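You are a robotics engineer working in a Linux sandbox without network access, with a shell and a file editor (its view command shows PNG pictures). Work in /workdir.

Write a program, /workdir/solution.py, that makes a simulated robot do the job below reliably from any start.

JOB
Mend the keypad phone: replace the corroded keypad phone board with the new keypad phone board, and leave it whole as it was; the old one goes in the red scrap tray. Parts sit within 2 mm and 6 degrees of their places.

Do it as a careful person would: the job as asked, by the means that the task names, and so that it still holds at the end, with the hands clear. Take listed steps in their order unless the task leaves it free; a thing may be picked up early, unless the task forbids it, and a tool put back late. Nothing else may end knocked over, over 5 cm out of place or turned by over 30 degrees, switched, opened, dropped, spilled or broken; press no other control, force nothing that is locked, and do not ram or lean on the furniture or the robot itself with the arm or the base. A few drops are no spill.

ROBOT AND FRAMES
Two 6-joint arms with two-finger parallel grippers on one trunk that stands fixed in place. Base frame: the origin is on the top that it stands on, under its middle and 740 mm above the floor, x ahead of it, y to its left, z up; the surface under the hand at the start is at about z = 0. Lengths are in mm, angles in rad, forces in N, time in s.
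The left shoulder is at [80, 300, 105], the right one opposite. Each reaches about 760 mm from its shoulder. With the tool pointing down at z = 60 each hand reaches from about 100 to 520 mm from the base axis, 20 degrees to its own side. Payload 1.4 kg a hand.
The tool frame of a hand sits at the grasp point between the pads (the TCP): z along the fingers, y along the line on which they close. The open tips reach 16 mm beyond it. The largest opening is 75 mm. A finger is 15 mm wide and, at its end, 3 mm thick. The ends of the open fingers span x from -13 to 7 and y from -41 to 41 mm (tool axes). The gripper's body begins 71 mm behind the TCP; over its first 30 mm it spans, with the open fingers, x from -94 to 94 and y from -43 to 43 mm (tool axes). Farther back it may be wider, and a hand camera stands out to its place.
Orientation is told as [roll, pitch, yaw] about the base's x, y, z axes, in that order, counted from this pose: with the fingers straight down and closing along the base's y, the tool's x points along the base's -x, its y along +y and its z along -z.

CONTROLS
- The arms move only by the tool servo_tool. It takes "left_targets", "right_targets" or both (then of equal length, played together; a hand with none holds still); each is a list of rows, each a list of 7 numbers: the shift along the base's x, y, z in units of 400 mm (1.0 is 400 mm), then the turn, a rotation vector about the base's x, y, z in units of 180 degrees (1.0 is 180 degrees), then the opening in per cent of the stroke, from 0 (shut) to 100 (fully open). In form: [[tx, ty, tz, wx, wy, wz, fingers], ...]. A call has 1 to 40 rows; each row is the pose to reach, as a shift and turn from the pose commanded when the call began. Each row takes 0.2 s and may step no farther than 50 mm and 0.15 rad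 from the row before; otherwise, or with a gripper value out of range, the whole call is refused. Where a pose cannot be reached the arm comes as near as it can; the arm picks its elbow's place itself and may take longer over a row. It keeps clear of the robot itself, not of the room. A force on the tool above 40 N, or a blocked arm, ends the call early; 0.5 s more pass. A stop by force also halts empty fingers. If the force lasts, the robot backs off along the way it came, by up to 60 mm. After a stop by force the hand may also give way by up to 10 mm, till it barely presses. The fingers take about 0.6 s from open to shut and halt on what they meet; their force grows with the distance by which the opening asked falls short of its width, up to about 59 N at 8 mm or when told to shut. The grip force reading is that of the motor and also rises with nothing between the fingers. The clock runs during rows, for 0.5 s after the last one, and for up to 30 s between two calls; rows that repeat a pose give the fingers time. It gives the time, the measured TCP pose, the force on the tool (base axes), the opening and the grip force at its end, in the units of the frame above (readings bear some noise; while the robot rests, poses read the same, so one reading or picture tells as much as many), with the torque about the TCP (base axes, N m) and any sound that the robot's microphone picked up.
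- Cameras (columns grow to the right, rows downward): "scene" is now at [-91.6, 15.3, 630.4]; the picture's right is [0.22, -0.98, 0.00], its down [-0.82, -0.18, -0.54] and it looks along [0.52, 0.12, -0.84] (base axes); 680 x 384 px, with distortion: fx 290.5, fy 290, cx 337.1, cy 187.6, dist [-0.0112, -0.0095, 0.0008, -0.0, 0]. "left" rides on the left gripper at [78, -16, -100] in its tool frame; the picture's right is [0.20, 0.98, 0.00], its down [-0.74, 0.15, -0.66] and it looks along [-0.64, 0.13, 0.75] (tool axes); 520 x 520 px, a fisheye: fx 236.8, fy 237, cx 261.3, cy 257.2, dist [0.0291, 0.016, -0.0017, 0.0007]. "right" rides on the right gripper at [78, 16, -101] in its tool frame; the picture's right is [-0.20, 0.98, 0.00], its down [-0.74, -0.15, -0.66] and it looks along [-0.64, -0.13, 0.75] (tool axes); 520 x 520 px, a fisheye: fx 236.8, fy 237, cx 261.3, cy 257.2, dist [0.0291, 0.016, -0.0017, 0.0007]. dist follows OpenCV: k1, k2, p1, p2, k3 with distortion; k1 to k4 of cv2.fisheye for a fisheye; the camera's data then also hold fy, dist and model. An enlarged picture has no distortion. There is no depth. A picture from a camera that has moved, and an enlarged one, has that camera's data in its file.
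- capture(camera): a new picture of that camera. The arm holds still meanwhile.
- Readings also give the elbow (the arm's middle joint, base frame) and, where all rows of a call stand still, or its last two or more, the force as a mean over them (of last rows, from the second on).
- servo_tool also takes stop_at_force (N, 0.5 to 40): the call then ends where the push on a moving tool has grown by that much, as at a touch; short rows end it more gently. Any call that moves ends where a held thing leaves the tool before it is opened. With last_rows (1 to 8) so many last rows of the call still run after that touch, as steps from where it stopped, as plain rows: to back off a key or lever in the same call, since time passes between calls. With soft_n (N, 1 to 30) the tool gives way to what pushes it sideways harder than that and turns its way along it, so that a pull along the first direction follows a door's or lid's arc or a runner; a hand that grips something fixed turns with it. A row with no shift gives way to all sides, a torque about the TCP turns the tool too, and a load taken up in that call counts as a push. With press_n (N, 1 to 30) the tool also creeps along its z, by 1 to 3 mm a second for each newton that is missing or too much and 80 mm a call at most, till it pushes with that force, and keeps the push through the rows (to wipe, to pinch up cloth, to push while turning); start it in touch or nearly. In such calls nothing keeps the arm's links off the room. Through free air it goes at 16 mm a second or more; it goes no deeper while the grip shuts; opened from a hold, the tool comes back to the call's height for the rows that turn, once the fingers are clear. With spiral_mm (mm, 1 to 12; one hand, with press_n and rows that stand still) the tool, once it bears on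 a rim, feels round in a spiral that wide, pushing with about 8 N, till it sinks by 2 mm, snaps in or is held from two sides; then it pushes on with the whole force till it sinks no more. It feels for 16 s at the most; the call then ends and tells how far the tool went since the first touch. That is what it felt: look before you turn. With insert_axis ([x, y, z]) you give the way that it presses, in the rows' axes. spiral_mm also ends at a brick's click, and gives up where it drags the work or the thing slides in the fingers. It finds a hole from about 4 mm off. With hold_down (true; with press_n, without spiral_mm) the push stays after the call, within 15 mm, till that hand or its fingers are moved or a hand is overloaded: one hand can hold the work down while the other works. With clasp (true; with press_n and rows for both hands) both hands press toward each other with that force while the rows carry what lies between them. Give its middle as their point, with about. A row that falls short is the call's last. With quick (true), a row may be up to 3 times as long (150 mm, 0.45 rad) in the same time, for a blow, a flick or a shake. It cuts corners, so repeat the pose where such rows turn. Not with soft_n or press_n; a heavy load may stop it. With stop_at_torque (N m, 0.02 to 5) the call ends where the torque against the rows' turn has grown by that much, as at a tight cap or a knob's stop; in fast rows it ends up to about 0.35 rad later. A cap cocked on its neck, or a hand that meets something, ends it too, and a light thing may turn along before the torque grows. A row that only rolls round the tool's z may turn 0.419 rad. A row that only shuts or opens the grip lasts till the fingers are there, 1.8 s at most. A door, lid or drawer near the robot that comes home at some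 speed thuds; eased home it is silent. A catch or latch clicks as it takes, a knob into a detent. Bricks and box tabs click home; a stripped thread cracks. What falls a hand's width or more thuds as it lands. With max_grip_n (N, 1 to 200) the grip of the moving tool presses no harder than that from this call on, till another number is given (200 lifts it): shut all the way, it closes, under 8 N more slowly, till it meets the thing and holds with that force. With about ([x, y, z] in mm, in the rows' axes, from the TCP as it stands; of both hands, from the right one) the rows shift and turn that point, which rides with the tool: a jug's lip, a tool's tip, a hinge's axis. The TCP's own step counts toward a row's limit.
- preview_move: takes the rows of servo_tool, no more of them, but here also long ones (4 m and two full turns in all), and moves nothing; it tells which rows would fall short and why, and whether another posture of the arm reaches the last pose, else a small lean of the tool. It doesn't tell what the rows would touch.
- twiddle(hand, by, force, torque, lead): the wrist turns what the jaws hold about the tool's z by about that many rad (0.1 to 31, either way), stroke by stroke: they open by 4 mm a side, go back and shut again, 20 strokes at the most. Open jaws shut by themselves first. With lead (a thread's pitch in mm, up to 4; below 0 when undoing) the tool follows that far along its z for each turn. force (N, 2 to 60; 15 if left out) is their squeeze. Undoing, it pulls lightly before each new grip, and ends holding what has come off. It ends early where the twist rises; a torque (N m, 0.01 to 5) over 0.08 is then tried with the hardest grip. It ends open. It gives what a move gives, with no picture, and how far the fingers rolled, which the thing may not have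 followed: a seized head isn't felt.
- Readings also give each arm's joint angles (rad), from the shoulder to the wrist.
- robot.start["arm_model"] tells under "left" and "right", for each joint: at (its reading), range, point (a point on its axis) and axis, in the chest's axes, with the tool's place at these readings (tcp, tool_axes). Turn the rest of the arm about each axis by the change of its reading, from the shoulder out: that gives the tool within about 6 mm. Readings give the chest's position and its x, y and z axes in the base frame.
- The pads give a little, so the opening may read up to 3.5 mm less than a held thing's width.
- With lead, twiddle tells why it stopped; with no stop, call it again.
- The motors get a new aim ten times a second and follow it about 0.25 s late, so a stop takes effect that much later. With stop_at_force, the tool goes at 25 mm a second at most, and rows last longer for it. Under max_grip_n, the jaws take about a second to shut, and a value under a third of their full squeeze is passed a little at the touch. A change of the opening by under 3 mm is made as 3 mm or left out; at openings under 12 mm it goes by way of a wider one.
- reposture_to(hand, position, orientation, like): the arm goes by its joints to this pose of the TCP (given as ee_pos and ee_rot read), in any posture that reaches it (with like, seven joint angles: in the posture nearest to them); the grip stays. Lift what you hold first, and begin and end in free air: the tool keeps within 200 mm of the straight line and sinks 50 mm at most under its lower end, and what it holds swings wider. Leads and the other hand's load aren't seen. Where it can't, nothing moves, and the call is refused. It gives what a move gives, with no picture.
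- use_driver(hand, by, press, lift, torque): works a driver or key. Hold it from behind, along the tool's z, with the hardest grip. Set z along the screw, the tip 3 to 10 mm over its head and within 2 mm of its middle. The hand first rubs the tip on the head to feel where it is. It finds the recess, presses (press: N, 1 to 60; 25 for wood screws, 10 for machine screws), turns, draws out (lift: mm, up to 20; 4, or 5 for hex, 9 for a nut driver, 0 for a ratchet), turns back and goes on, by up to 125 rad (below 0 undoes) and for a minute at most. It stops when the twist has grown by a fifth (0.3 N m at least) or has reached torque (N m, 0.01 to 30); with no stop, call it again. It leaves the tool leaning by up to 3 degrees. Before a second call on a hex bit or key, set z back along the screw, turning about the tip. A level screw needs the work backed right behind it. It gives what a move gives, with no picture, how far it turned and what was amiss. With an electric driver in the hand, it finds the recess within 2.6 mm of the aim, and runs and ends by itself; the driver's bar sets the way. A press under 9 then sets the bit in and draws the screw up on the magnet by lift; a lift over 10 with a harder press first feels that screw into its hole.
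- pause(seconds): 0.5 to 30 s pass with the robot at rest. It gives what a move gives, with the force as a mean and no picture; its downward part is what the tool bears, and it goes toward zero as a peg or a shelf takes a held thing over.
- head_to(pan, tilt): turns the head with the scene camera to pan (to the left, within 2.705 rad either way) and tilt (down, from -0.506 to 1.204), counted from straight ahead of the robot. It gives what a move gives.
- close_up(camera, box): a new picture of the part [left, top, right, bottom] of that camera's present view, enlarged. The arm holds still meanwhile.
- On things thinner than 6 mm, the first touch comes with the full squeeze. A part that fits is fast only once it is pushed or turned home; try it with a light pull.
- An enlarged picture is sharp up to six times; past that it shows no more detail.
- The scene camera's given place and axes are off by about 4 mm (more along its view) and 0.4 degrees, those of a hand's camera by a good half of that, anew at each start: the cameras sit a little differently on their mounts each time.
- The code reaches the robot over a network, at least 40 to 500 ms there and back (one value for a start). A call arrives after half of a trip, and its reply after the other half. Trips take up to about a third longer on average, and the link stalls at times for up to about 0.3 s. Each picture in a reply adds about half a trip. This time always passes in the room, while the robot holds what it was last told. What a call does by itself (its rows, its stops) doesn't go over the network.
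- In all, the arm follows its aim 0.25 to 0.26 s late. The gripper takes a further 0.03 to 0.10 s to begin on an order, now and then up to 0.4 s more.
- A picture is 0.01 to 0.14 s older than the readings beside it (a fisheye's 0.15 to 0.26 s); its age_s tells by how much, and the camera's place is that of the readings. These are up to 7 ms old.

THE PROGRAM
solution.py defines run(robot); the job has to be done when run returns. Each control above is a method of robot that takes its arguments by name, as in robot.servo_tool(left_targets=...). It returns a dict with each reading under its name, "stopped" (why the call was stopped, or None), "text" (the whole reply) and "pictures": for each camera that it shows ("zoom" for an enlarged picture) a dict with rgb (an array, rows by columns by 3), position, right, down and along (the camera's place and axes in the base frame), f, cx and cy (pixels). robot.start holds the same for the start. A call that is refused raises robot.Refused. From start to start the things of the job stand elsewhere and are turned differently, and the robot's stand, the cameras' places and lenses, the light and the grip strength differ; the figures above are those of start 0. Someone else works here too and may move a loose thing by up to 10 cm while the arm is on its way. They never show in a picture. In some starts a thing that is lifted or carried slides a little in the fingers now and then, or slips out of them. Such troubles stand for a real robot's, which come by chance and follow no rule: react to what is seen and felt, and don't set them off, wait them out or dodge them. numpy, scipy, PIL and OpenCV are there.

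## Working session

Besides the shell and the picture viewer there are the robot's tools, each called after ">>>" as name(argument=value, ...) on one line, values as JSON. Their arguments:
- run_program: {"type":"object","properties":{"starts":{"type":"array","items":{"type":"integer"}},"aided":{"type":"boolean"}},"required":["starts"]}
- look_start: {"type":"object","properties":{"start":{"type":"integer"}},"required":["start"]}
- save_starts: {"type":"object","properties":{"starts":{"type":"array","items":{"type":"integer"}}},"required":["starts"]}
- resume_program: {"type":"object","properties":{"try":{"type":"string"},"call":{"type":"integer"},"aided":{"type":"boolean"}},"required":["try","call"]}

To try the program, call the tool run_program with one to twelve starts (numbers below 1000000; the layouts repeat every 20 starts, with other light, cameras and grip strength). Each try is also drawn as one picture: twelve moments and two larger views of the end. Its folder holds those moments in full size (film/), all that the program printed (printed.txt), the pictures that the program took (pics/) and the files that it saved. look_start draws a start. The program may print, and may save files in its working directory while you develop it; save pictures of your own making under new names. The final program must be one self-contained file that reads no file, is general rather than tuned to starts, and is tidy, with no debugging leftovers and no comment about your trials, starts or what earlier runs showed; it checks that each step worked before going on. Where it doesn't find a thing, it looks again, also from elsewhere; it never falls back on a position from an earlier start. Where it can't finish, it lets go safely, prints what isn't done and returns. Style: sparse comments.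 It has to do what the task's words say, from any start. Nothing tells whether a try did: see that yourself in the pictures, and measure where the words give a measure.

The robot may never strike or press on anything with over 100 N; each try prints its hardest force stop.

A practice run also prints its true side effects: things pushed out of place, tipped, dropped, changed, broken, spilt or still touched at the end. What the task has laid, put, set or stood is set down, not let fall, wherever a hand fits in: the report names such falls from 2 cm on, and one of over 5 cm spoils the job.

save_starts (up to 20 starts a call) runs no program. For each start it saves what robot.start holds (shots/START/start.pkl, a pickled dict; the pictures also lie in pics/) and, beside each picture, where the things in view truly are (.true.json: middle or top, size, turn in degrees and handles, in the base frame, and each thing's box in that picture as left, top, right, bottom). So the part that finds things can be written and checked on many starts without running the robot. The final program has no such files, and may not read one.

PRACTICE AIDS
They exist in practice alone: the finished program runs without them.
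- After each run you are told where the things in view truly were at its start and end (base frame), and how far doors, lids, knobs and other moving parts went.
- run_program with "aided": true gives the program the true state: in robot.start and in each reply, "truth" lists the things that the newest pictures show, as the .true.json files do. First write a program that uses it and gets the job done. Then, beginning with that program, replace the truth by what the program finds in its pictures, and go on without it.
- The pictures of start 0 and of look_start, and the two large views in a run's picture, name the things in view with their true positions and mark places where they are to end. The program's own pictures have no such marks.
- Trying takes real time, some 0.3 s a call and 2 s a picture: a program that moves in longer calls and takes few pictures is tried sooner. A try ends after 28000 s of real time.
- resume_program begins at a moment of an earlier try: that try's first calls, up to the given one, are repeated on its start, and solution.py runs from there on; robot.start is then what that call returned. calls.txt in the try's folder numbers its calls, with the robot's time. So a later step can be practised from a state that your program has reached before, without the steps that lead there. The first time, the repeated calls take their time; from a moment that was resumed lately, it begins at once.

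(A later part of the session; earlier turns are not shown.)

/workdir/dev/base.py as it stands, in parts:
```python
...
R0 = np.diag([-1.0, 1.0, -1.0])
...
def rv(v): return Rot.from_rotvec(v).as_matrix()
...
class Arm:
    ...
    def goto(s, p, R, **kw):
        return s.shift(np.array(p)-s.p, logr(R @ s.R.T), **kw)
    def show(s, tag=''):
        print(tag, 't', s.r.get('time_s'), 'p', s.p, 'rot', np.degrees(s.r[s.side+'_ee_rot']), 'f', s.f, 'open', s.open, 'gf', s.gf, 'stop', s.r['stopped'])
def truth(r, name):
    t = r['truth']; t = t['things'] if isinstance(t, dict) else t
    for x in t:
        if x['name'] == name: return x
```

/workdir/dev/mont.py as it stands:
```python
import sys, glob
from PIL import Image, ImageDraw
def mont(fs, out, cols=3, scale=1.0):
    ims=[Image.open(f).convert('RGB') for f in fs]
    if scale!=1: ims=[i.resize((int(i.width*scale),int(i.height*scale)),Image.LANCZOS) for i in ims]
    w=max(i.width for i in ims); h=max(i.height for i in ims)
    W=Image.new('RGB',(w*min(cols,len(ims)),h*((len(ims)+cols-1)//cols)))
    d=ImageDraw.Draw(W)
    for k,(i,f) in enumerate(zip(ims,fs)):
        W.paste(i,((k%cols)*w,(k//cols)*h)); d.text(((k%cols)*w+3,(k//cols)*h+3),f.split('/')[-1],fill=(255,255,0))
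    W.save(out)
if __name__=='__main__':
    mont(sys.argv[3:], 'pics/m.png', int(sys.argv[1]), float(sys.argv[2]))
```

View /workdir/pics/m.png

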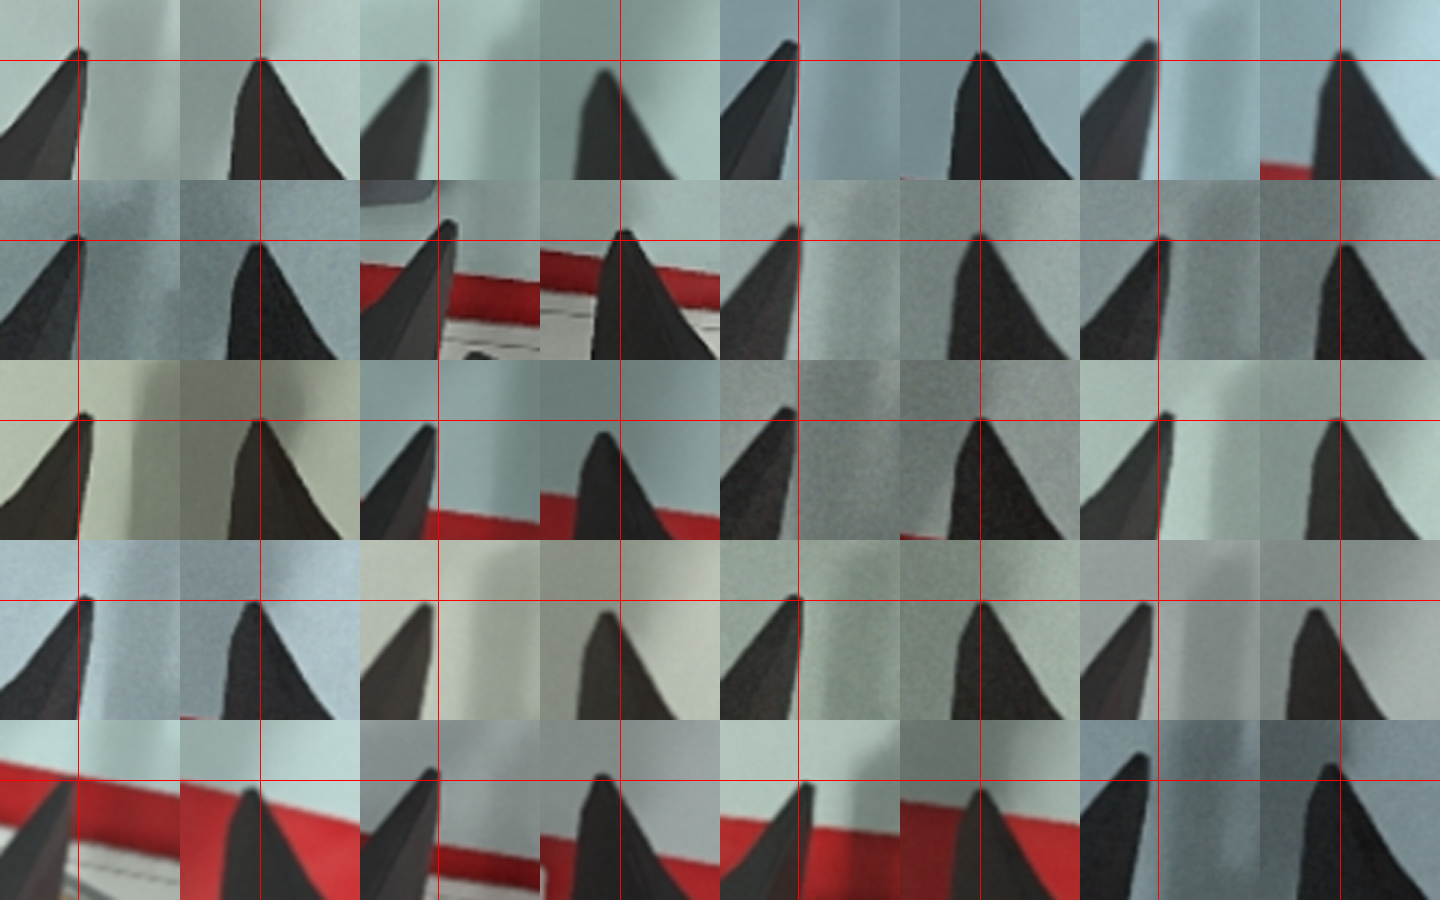

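View /workdir/pics/m2.png

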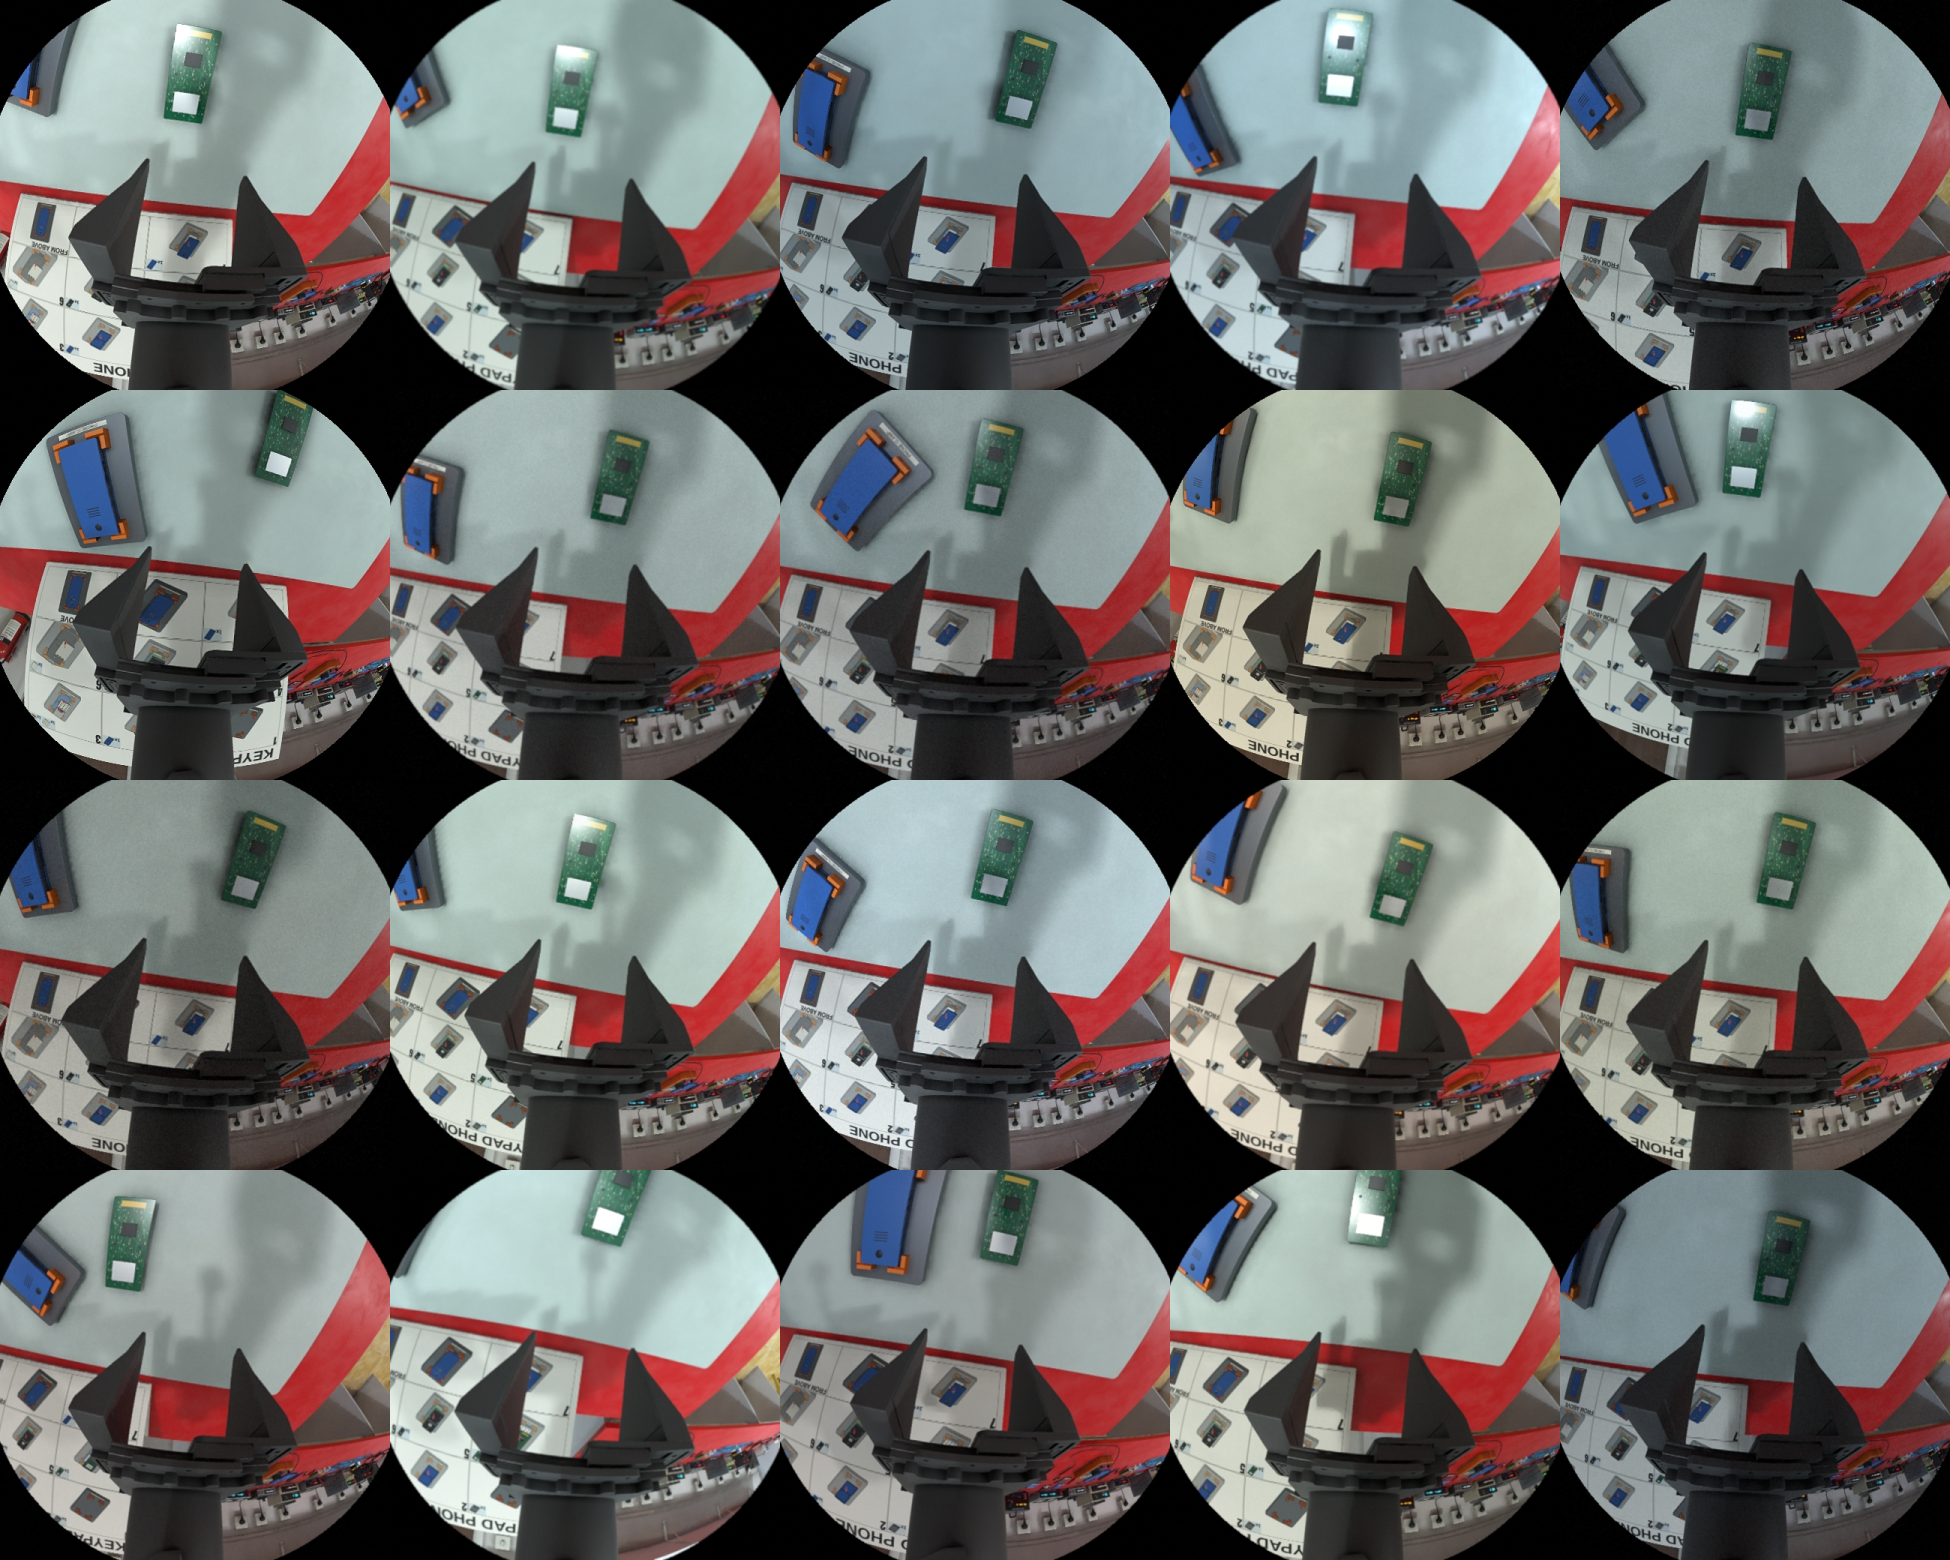

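```bash
cd /workdir; cat >> dev/base.py <<'E'
FK = np.array([[236.8,0,261.3],[0,237,257.2],[0,0,1]]); FD = np.array([0.0291,0.016,-0.0017,0.0007])
def fish_box(u0, v0, u1, v1):
    from scipy.optimize import least_squares
    def bb(b):
        l,t,r,bo = b
        u = cv2.fisheye.undistortPoints(np.array([[[l,t],[r,t],[r,bo],[l,bo]]],float), FK, FD)[0]
        return np.r_[u.min(0), u.max(0)]
    c = cv2.fisheye.distortPoints(np.array([[[(u0+u1)/2,(v0+v1)/2]]]), FK, FD)[0,0]
    s = least_squares(lambda b: bb(b)-[u0,v0,u1,v1], np.r_[c-10, c+10]).x
    return [float(x) for x in s]
def zoom(robot, side, u, v, half):
    return robot.close_up(camera=side, box=fish_box(u-half, v-half, u+half, v+half))['pictures']['zoom']
CAMP = np.array([78,-16.3,-100.5]); 
def _cam():
    r=np.array([0.203,0.979,0.]); a=np.array([-0.643,0.1335,0.754]); r/=np.linalg.norm(r); a-=r*(a@r); a/=np.linalg.norm(a)
    return np.c_[r,np.cross(a,r),a]
CAMR = _cam()
def aim(L, P):
    q = CAMR.T @ (L.R.T @ (np.array(P)-L.p) - CAMP)
    return q[0]/q[2], q[1]/q[2], q[2]
E
cat > dev/e2.py <<'E'
def run(robot):
    L = Arm(robot, 'left')
    c = truth(robot.start, 'phone clamp')
    yaw = math.radians(c['yaw']+90)
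    C = np.array([*c['centre'][:2], 25.])
    Rp = rv([0,0,yaw])
    for dyaw, pitch, off in ((0,0,(20,0,55)),(0,25,(60,0,70)),(0,-30,(-10,0,60)),(80,0,(0,20,55)),(80,-35,(0,-20,60)),(-70,-30,(0,10,60)),(-70,15,(0,-50,60))):
        R = rv([0,0,yaw+math.radians(dyaw)]) @ rv([0,math.radians(pitch),0]) @ R0
        P = C + Rp @ np.array(off,float)
        L.goto([L.p[0],L.p[1],120], L.R)
        L.goto([P[0],P[1],120], R)
        L.goto(P, R); L.goto(P, R, hold=2); L.show()
        u,v,d = aim(L, C); zoom(robot,'left',u,v,110/d)
        for o in ((-50,0,0),(0,0,0),(50,0,0)):
            u,v,d = aim(L, C+Rp@np.array(o,float)); p=zoom(robot,'left',u,v,48/d); print(u,v,48/d,p['f'],(260-p['cx'])/p['f'],(260-p['cy'])/p['f'],260/p['f'])
E
cat dev/base.py dev/e2.py > solution.py
```

```text
(no output)
```

>>> run_program(starts=[0], aided=true)

```text
start 0: the program ran to its end; ended at 46 s after 56 calls; force stops 0; side effects: none; picture: runs/004_start0/film.png
truly, at the start (base frame, mm): phone clamp middle [302.0, 92.0, 18.0], turned -109.0 degrees; new keypad phone board middle [332.0, 281.0, 15.0], turned -89.0 degrees; blue front shell middle [302.0, 92.0, 22.0], turned -109.0 degrees; black middle frame middle [302.0, 92.0, 26.0], turned -109.0 degrees; blue battery cover middle [302.0, 92.0, 31.0], turned -109.0 degrees; red scrap tray inside top [338.0, -159.0, 8.0], turned -89.0 degrees; red scrap tray middle [338.0, -159.0, 14.0], turned -89.0 degrees; water damage lesson board middle [354.0, 111.0, 7.0], turned -89.0 degrees; leaflet middle [640.0, 186.0, 133.0], turned -89.0 degrees
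truly, at the end (base frame, mm): phone clamp middle [302.0, 92.0, 18.0], turned -109.0 degrees; new keypad phone board middle [332.0, 281.0, 15.0], turned -89.0 degrees; blue front shell middle [302.0, 92.0, 22.0], turned -109.0 degrees; black middle frame middle [302.0, 92.0, 26.0], turned -109.0 degrees; blue battery cover middle [302.0, 92.0, 31.0], turned -109.0 degrees; red scrap tray inside top [338.0, -159.0, 8.0], turned -89.0 degrees; water damage lesson board middle [354.0, 111.0, 7.0], turned -89.0 degrees; red scrap tray middle [338.0, -159.0, 14.0], turned -89.0 degrees; leaflet middle [640.0, 186.0, 133.0], turned -89.0 degrees
73341764815 0.22292820454149703 1167.1 -0.026904292691286077 -0.1909005226630109 0.2227743980807129
 t 16.2 p [292.   95.9  83.1] rot [  0.   -29.91 -19.02] f [-0.1 -0.2  1. ] open 74.9 gf 0.1 stop None
0.1126899694462526 -0.6567192073760816 0.4334212946552736 597.5 0.11297071129707113 -0.654560669456067 0.4351464435146444
0.023498738290925438 -0.36271076466326985 0.30491304683883397 851.7 0.02395209580838324 -0.3618645062815546 0.3052718093225314
-0.024898023202080666 -0.2031765111880365 0.23518216703266506 1105.1 -0.02488462582571713 -0.20305854673785179 0.23527282598859833
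 t 23.9 p [307.8 110.4  79.3] rot [ 0.11 -0.06 61.08] f [ 0.8 -0.9  1. ] open 74.9 gf 0.0 stop None
0.31825868414151204 -0.349687463699761 0.30491389596403673 852.4 0.3185124354763022 -0.34960112623181605 0.3050211168465509
0.0008014317430243889 -0.35929972481916284 0.30704888912910183 844.5 0.0009473060982830211 -0.35867377146240376 0.30787448194197753
-0.3211328106822164 -0.36904754433844683 0.309213991365656 840.9 -0.3207277916518017 -0.3688904744916162 0.30919253181115475
 t 29.7 p [298.   76.1  88.1] rot [  0.   -34.09  60.56] f [-0.8  1.8  0.1] open 74.9 gf 0.2 stop None
0.3697622366317789 -0.3568814717586183 0.3030928403351849 858.3 0.36980076896190145 -0.3562856809973203 0.30292438541302574
0.055381614553410605 -0.3853983529335454 0.29913311721155283 868.0 0.05564516129032259 -0.38421658986175117 0.2995391705069124
-0.25089055726587034 -0.4131797316750763 0.29527552257718803 880.2 -0.2506248579868212 -0.4128607134742104 0.2953874119518291
 t 39.1 p [304.5 101.4  82.6] rot [ -0.11 -30.02 -89.27] f [0.2 0.1 0.2] open 74.9 gf 0.1 stop None
-0.3087673038172838 -0.5234016194760766 0.3591854352249251 723.9 -0.30846802044481286 -0.5234148363033568 0.359165630611963
0.012016085987812475 -0.36905788702173575 0.3084581561614636 841.7 0.012237139123203055 -0.36794582392776526 0.3088986574789117
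0.25340467799155025 -0.25291466562741205 0.2702860223837467 961.5 0.25366614664586584 -0.25252210088403537 0.2704108164326573
 t 45.5 p [285.9  44.7  84.8] rot [  0.23  14.9  -88.92] f [0.2 0.9 0.1] open 74.9 gf 0.0 stop None
-0.13365734283573638 -0.6244765454648328 0.31994807552683957 810.9 -0.1333086693797016 -0.6238747071155506 0.32063139721297323
0.13788038545780848 -0.43641387310580537 0.2930930470166044 887.2 0.13807484220018035 -0.43597835888187547 0.29305680793507666
0.3673645487743335 -0.27747682487828984 0.2703971079025727 961.5 0.36744669786791473 -0.2772750910036402 0.2704108164326573
```

```bash
cd /workdir; ls runs/004_start0/pics/*zoom.png | wc -l; python3 dev/mont.py 4 1 $(ls runs/004_start0/pics/*zoom.png | head -12); cp pics/m.png pics/m2.png;  python3 dev/mont.py 4 1 $(ls runs/004_start0/pics/*zoom.png | tail -16)
```

```text
28
```

View /workdir/pics/m2.png

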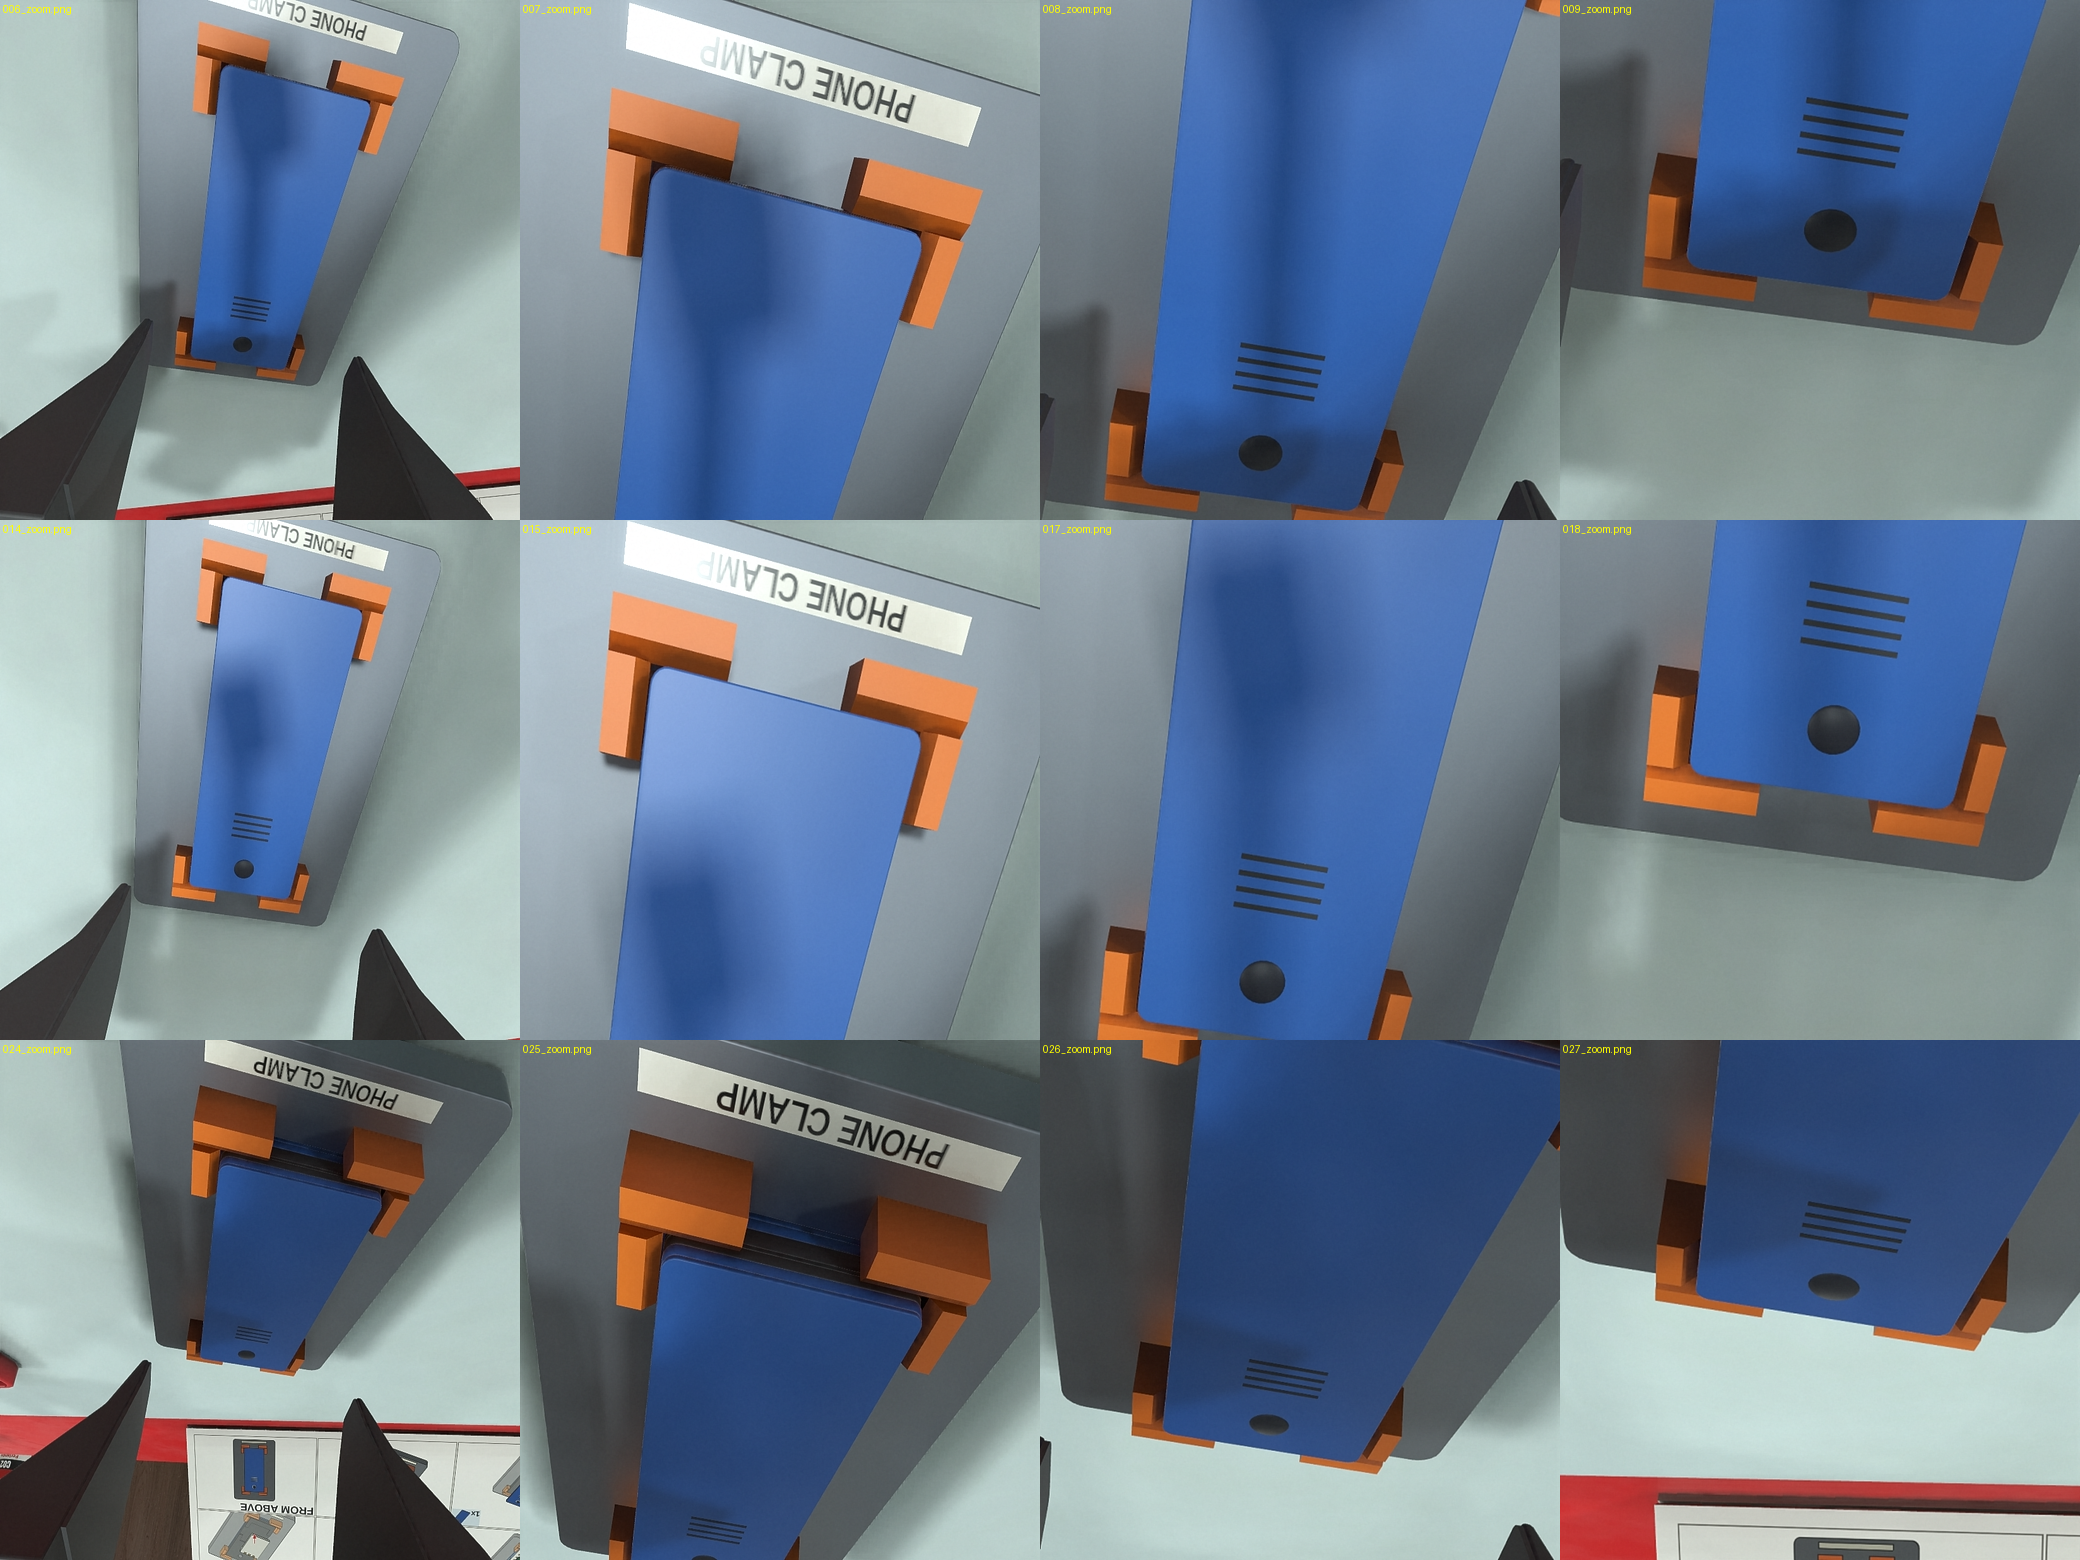

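View /workdir/pics/m.png

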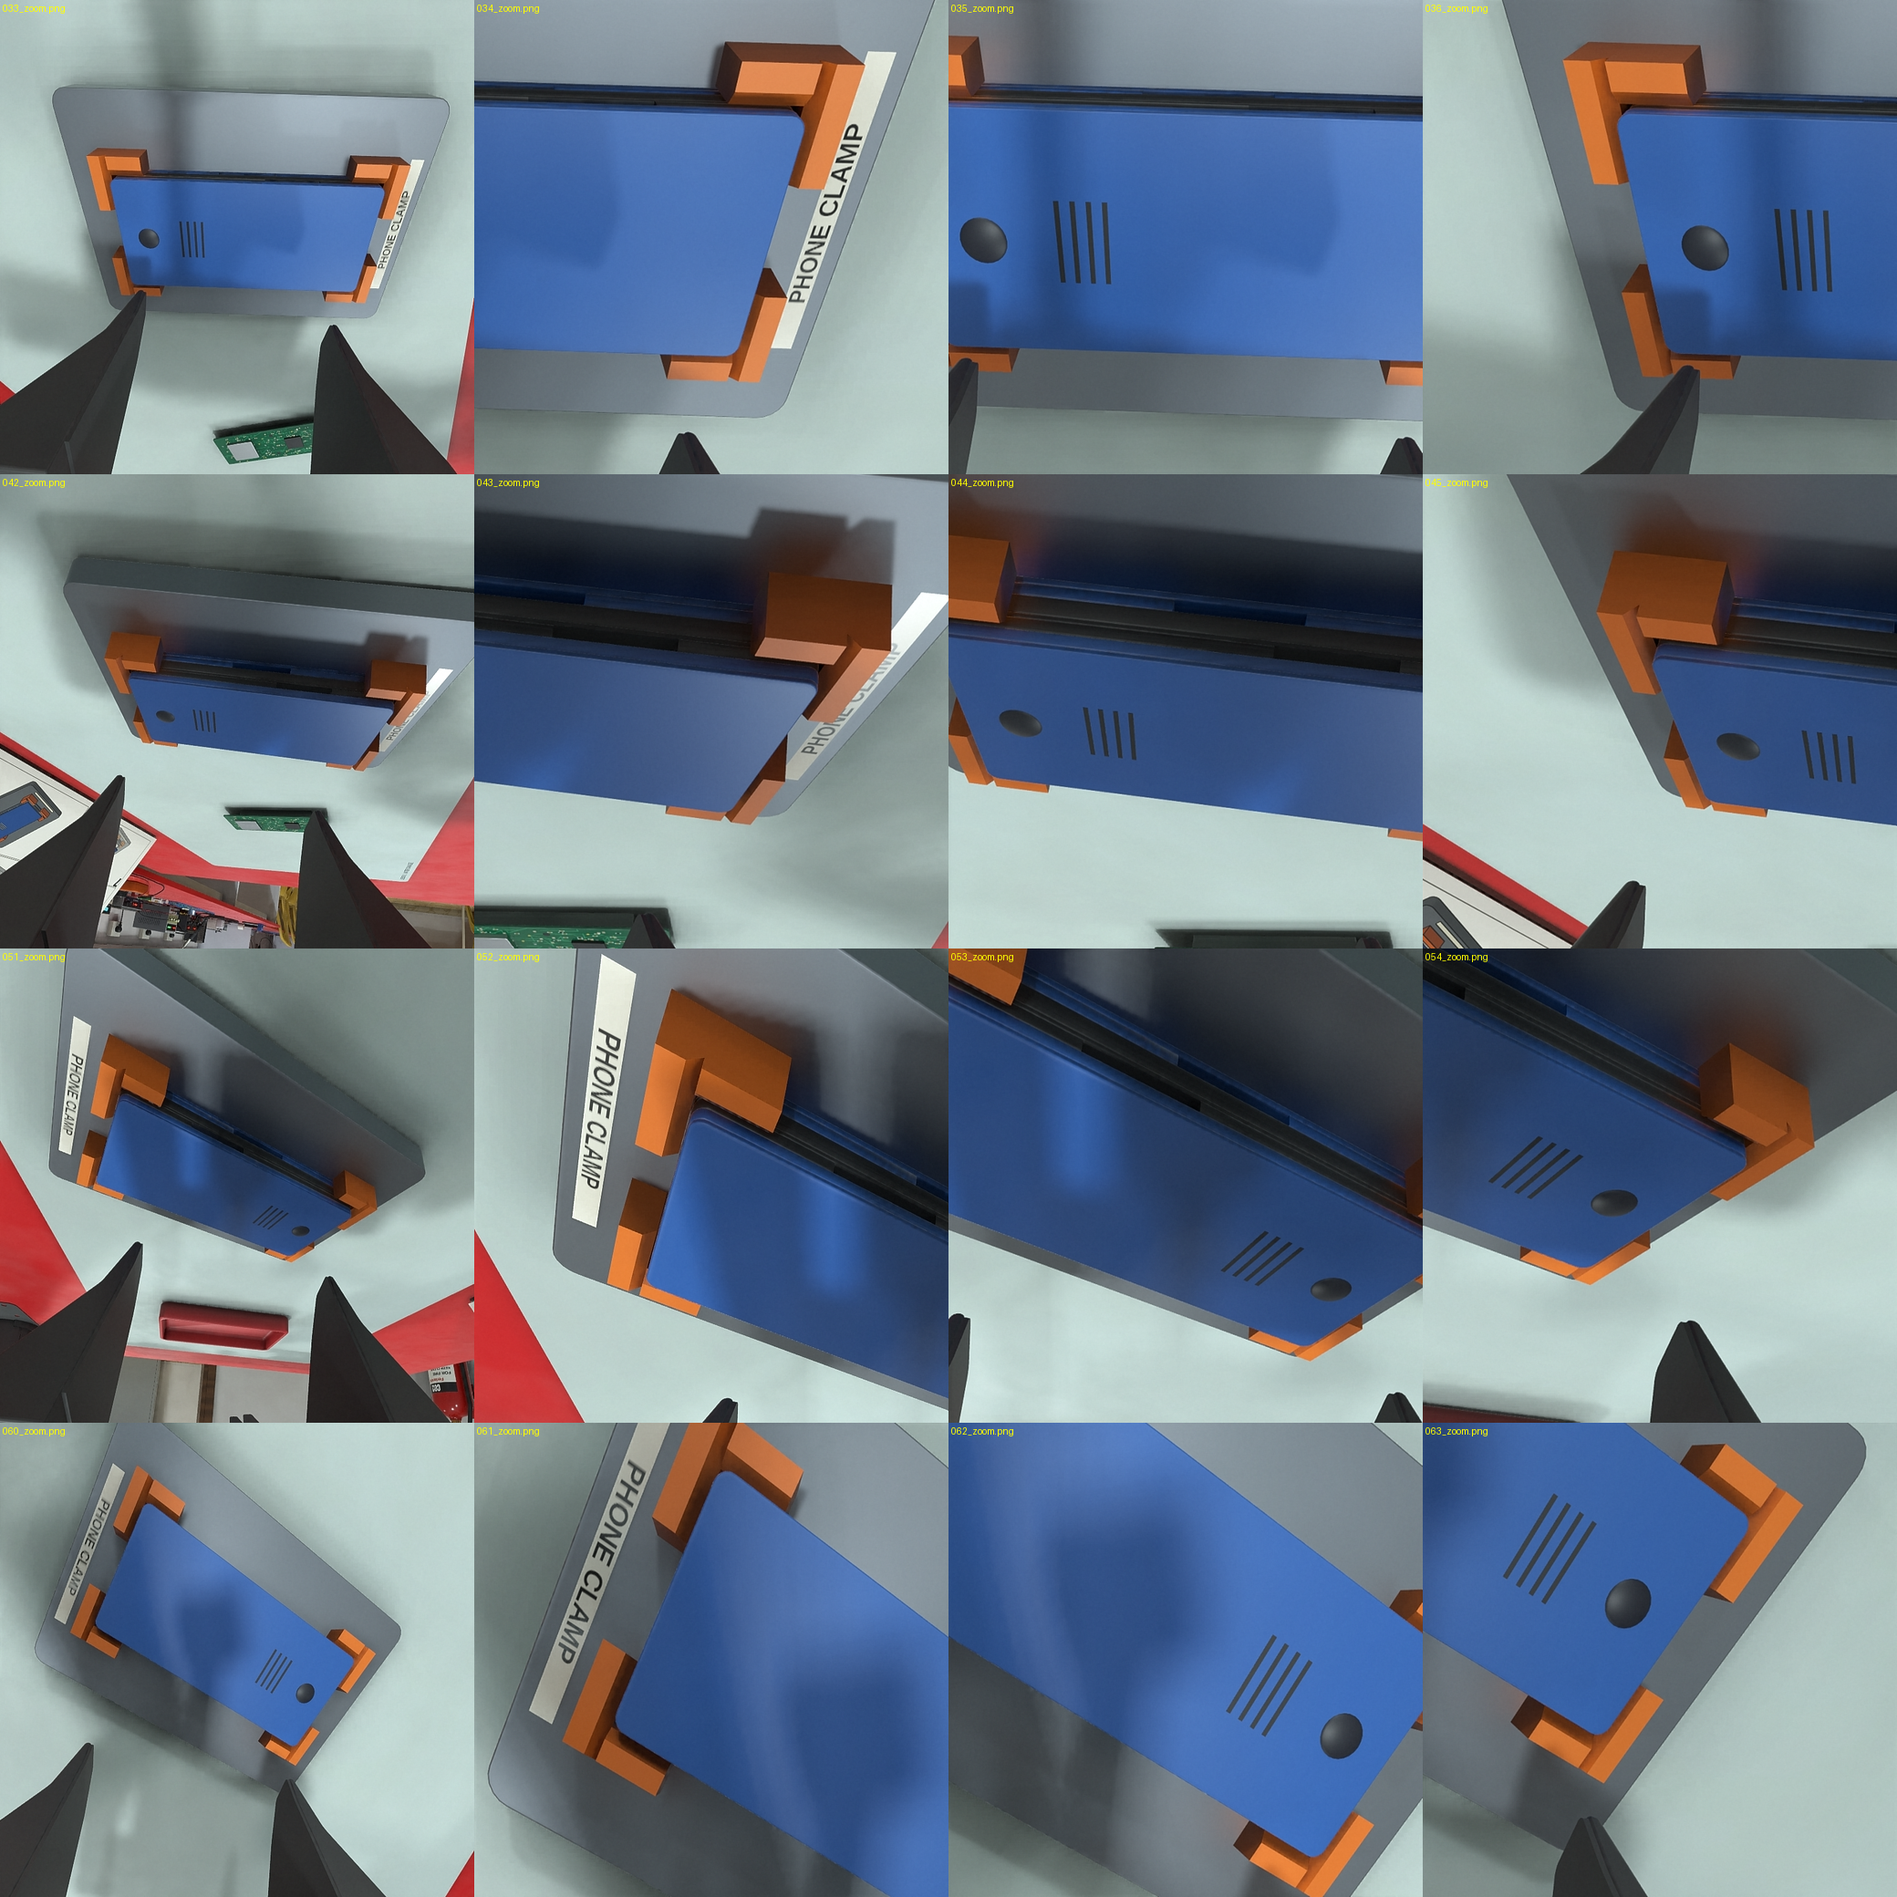

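```bash
cd /workdir; cat > dev/geo.py <<'E'
import json, glob, math
import numpy as np, cv2
from scipy.spatial.transform import Rotation as Rot
from scipy.optimize import least_squares
from scipy.ndimage import map_coordinates
np.set_printoptions(precision=2, suppress=True, linewidth=180)
def rv(v): return Rot.from_rotvec(v).as_matrix()
def logr(R): return Rot.from_matrix(R).as_rotvec()
def load(f):
    j=json.load(open(f[:-4]+'.json')); j={k:(np.array(v) if isinstance(v,list) else v) for k,v in j.items()}
    j['rgb']=cv2.imread(f)[...,::-1].copy(); j['name']=f; return j
def camT(p):
    T=np.eye(4); M=np.c_[p['right'],p['down'],p['along']]; u,_,vt=np.linalg.svd(M); T[:3,:3]=u@vt; T[:3,3]=p['position']; return T
def poseT(x,y,z,yaw):
    T=np.eye(4); T[:3,:3]=rv([0,0,yaw]); T[:3,3]=x,y,z; return T
def se3(x):
    T=np.eye(4); T[:3,:3]=rv(x[3:6]); T[:3,3]=x[:3]; return T
def tf(T,P): return P@T[:3,:3].T+T[:3,3]
def proj(p,Q):
    return np.stack([p['f']*Q[...,0]/Q[...,2]+p['cx'],p['f']*Q[...,1]/Q[...,2]+p['cy']],-1)
def back(p,T,uv,z=None,axis=2):
    # T: object->camera
    Ti=np.linalg.inv(T); uv=np.atleast_2d(np.array(uv,float))
    d=np.c_[(uv[:,0]-p['cx'])/p['f'],(uv[:,1]-p['cy'])/p['f'],np.ones(len(uv))]@Ti[:3,:3].T
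    o=Ti[:3,3]; return o+d*((z-o[axis])/d[:,axis])[:,None]
def rect(p,T,z,xr,yr,res=8,axis=2):
    xs=np.arange(xr[0],xr[1],1/res); ys=np.arange(yr[1],yr[0],-1/res)
    X,Y=np.meshgrid(xs,ys); Z=np.full_like(X,z)
    P=np.stack({2:[X,Y,Z],1:[X,Z,Y],0:[Z,X,Y]}[axis],-1)
    uv=proj(p,tf(T,P)).astype(np.float32)
    return cv2.remap(p['rgb'],uv[...,0],uv[...,1],cv2.INTER_CUBIC)
def grid(im,xr,yr,res=8,step=10,sub=None):
    im=im.copy()
    for x in np.arange(math.ceil(xr[0]/step)*step,xr[1],step):
        u=int(round((x-xr[0])*res)); cv2.line(im,(u,0),(u,12),(255,255,0),1); cv2.line(im,(u,im.shape[0]-12),(u,im.shape[0]),(255,255,0),1); cv2.putText(im,f'{x:g}',(u+2,24),0,0.4,(255,255,0),1)
        for y in np.arange(math.ceil(yr[0]/step)*step,yr[1],step):
            v=int(round((yr[1]-y)*res)); cv2.circle(im,(u,v),1,(255,0,255),-1)
    for y in np.arange(math.ceil(yr[0]/step)*step,yr[1],step):
        v=int(round((yr[1]-y)*res)); cv2.line(im,(0,v),(12,v),(255,255,0),1); cv2.putText(im,f'{y:g}',(14,v+4),0,0.4,(255,255,0),1)
    return im
def save(f,im): cv2.imwrite(f,np.ascontiguousarray(im[...,::-1]))
E
cat > dev/t1.py <<'E'
import sys; sys.path.insert(0,'dev')
from geo import *
fs=sorted(glob.glob('runs/004_start0/pics/*zoom.png'))
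W=poseT(302,92,0,math.radians(-19))
ims=[]
for f in fs[::4]:
    p=load(f); T=np.linalg.inv(camT(p))@W
    ims.append(grid(rect(p,T,33,(-85,85),(-55,55),4),(-85,85),(-55,55),4))
ims.append(ims[0]*0);ims.append(ims[0]*0)
save('pics/m.png',np.vstack([np.hstack(ims[i*3:i*3+3]) for i in range(3)]))
E
python3 dev/t1.py
```

```text
(no output)
```

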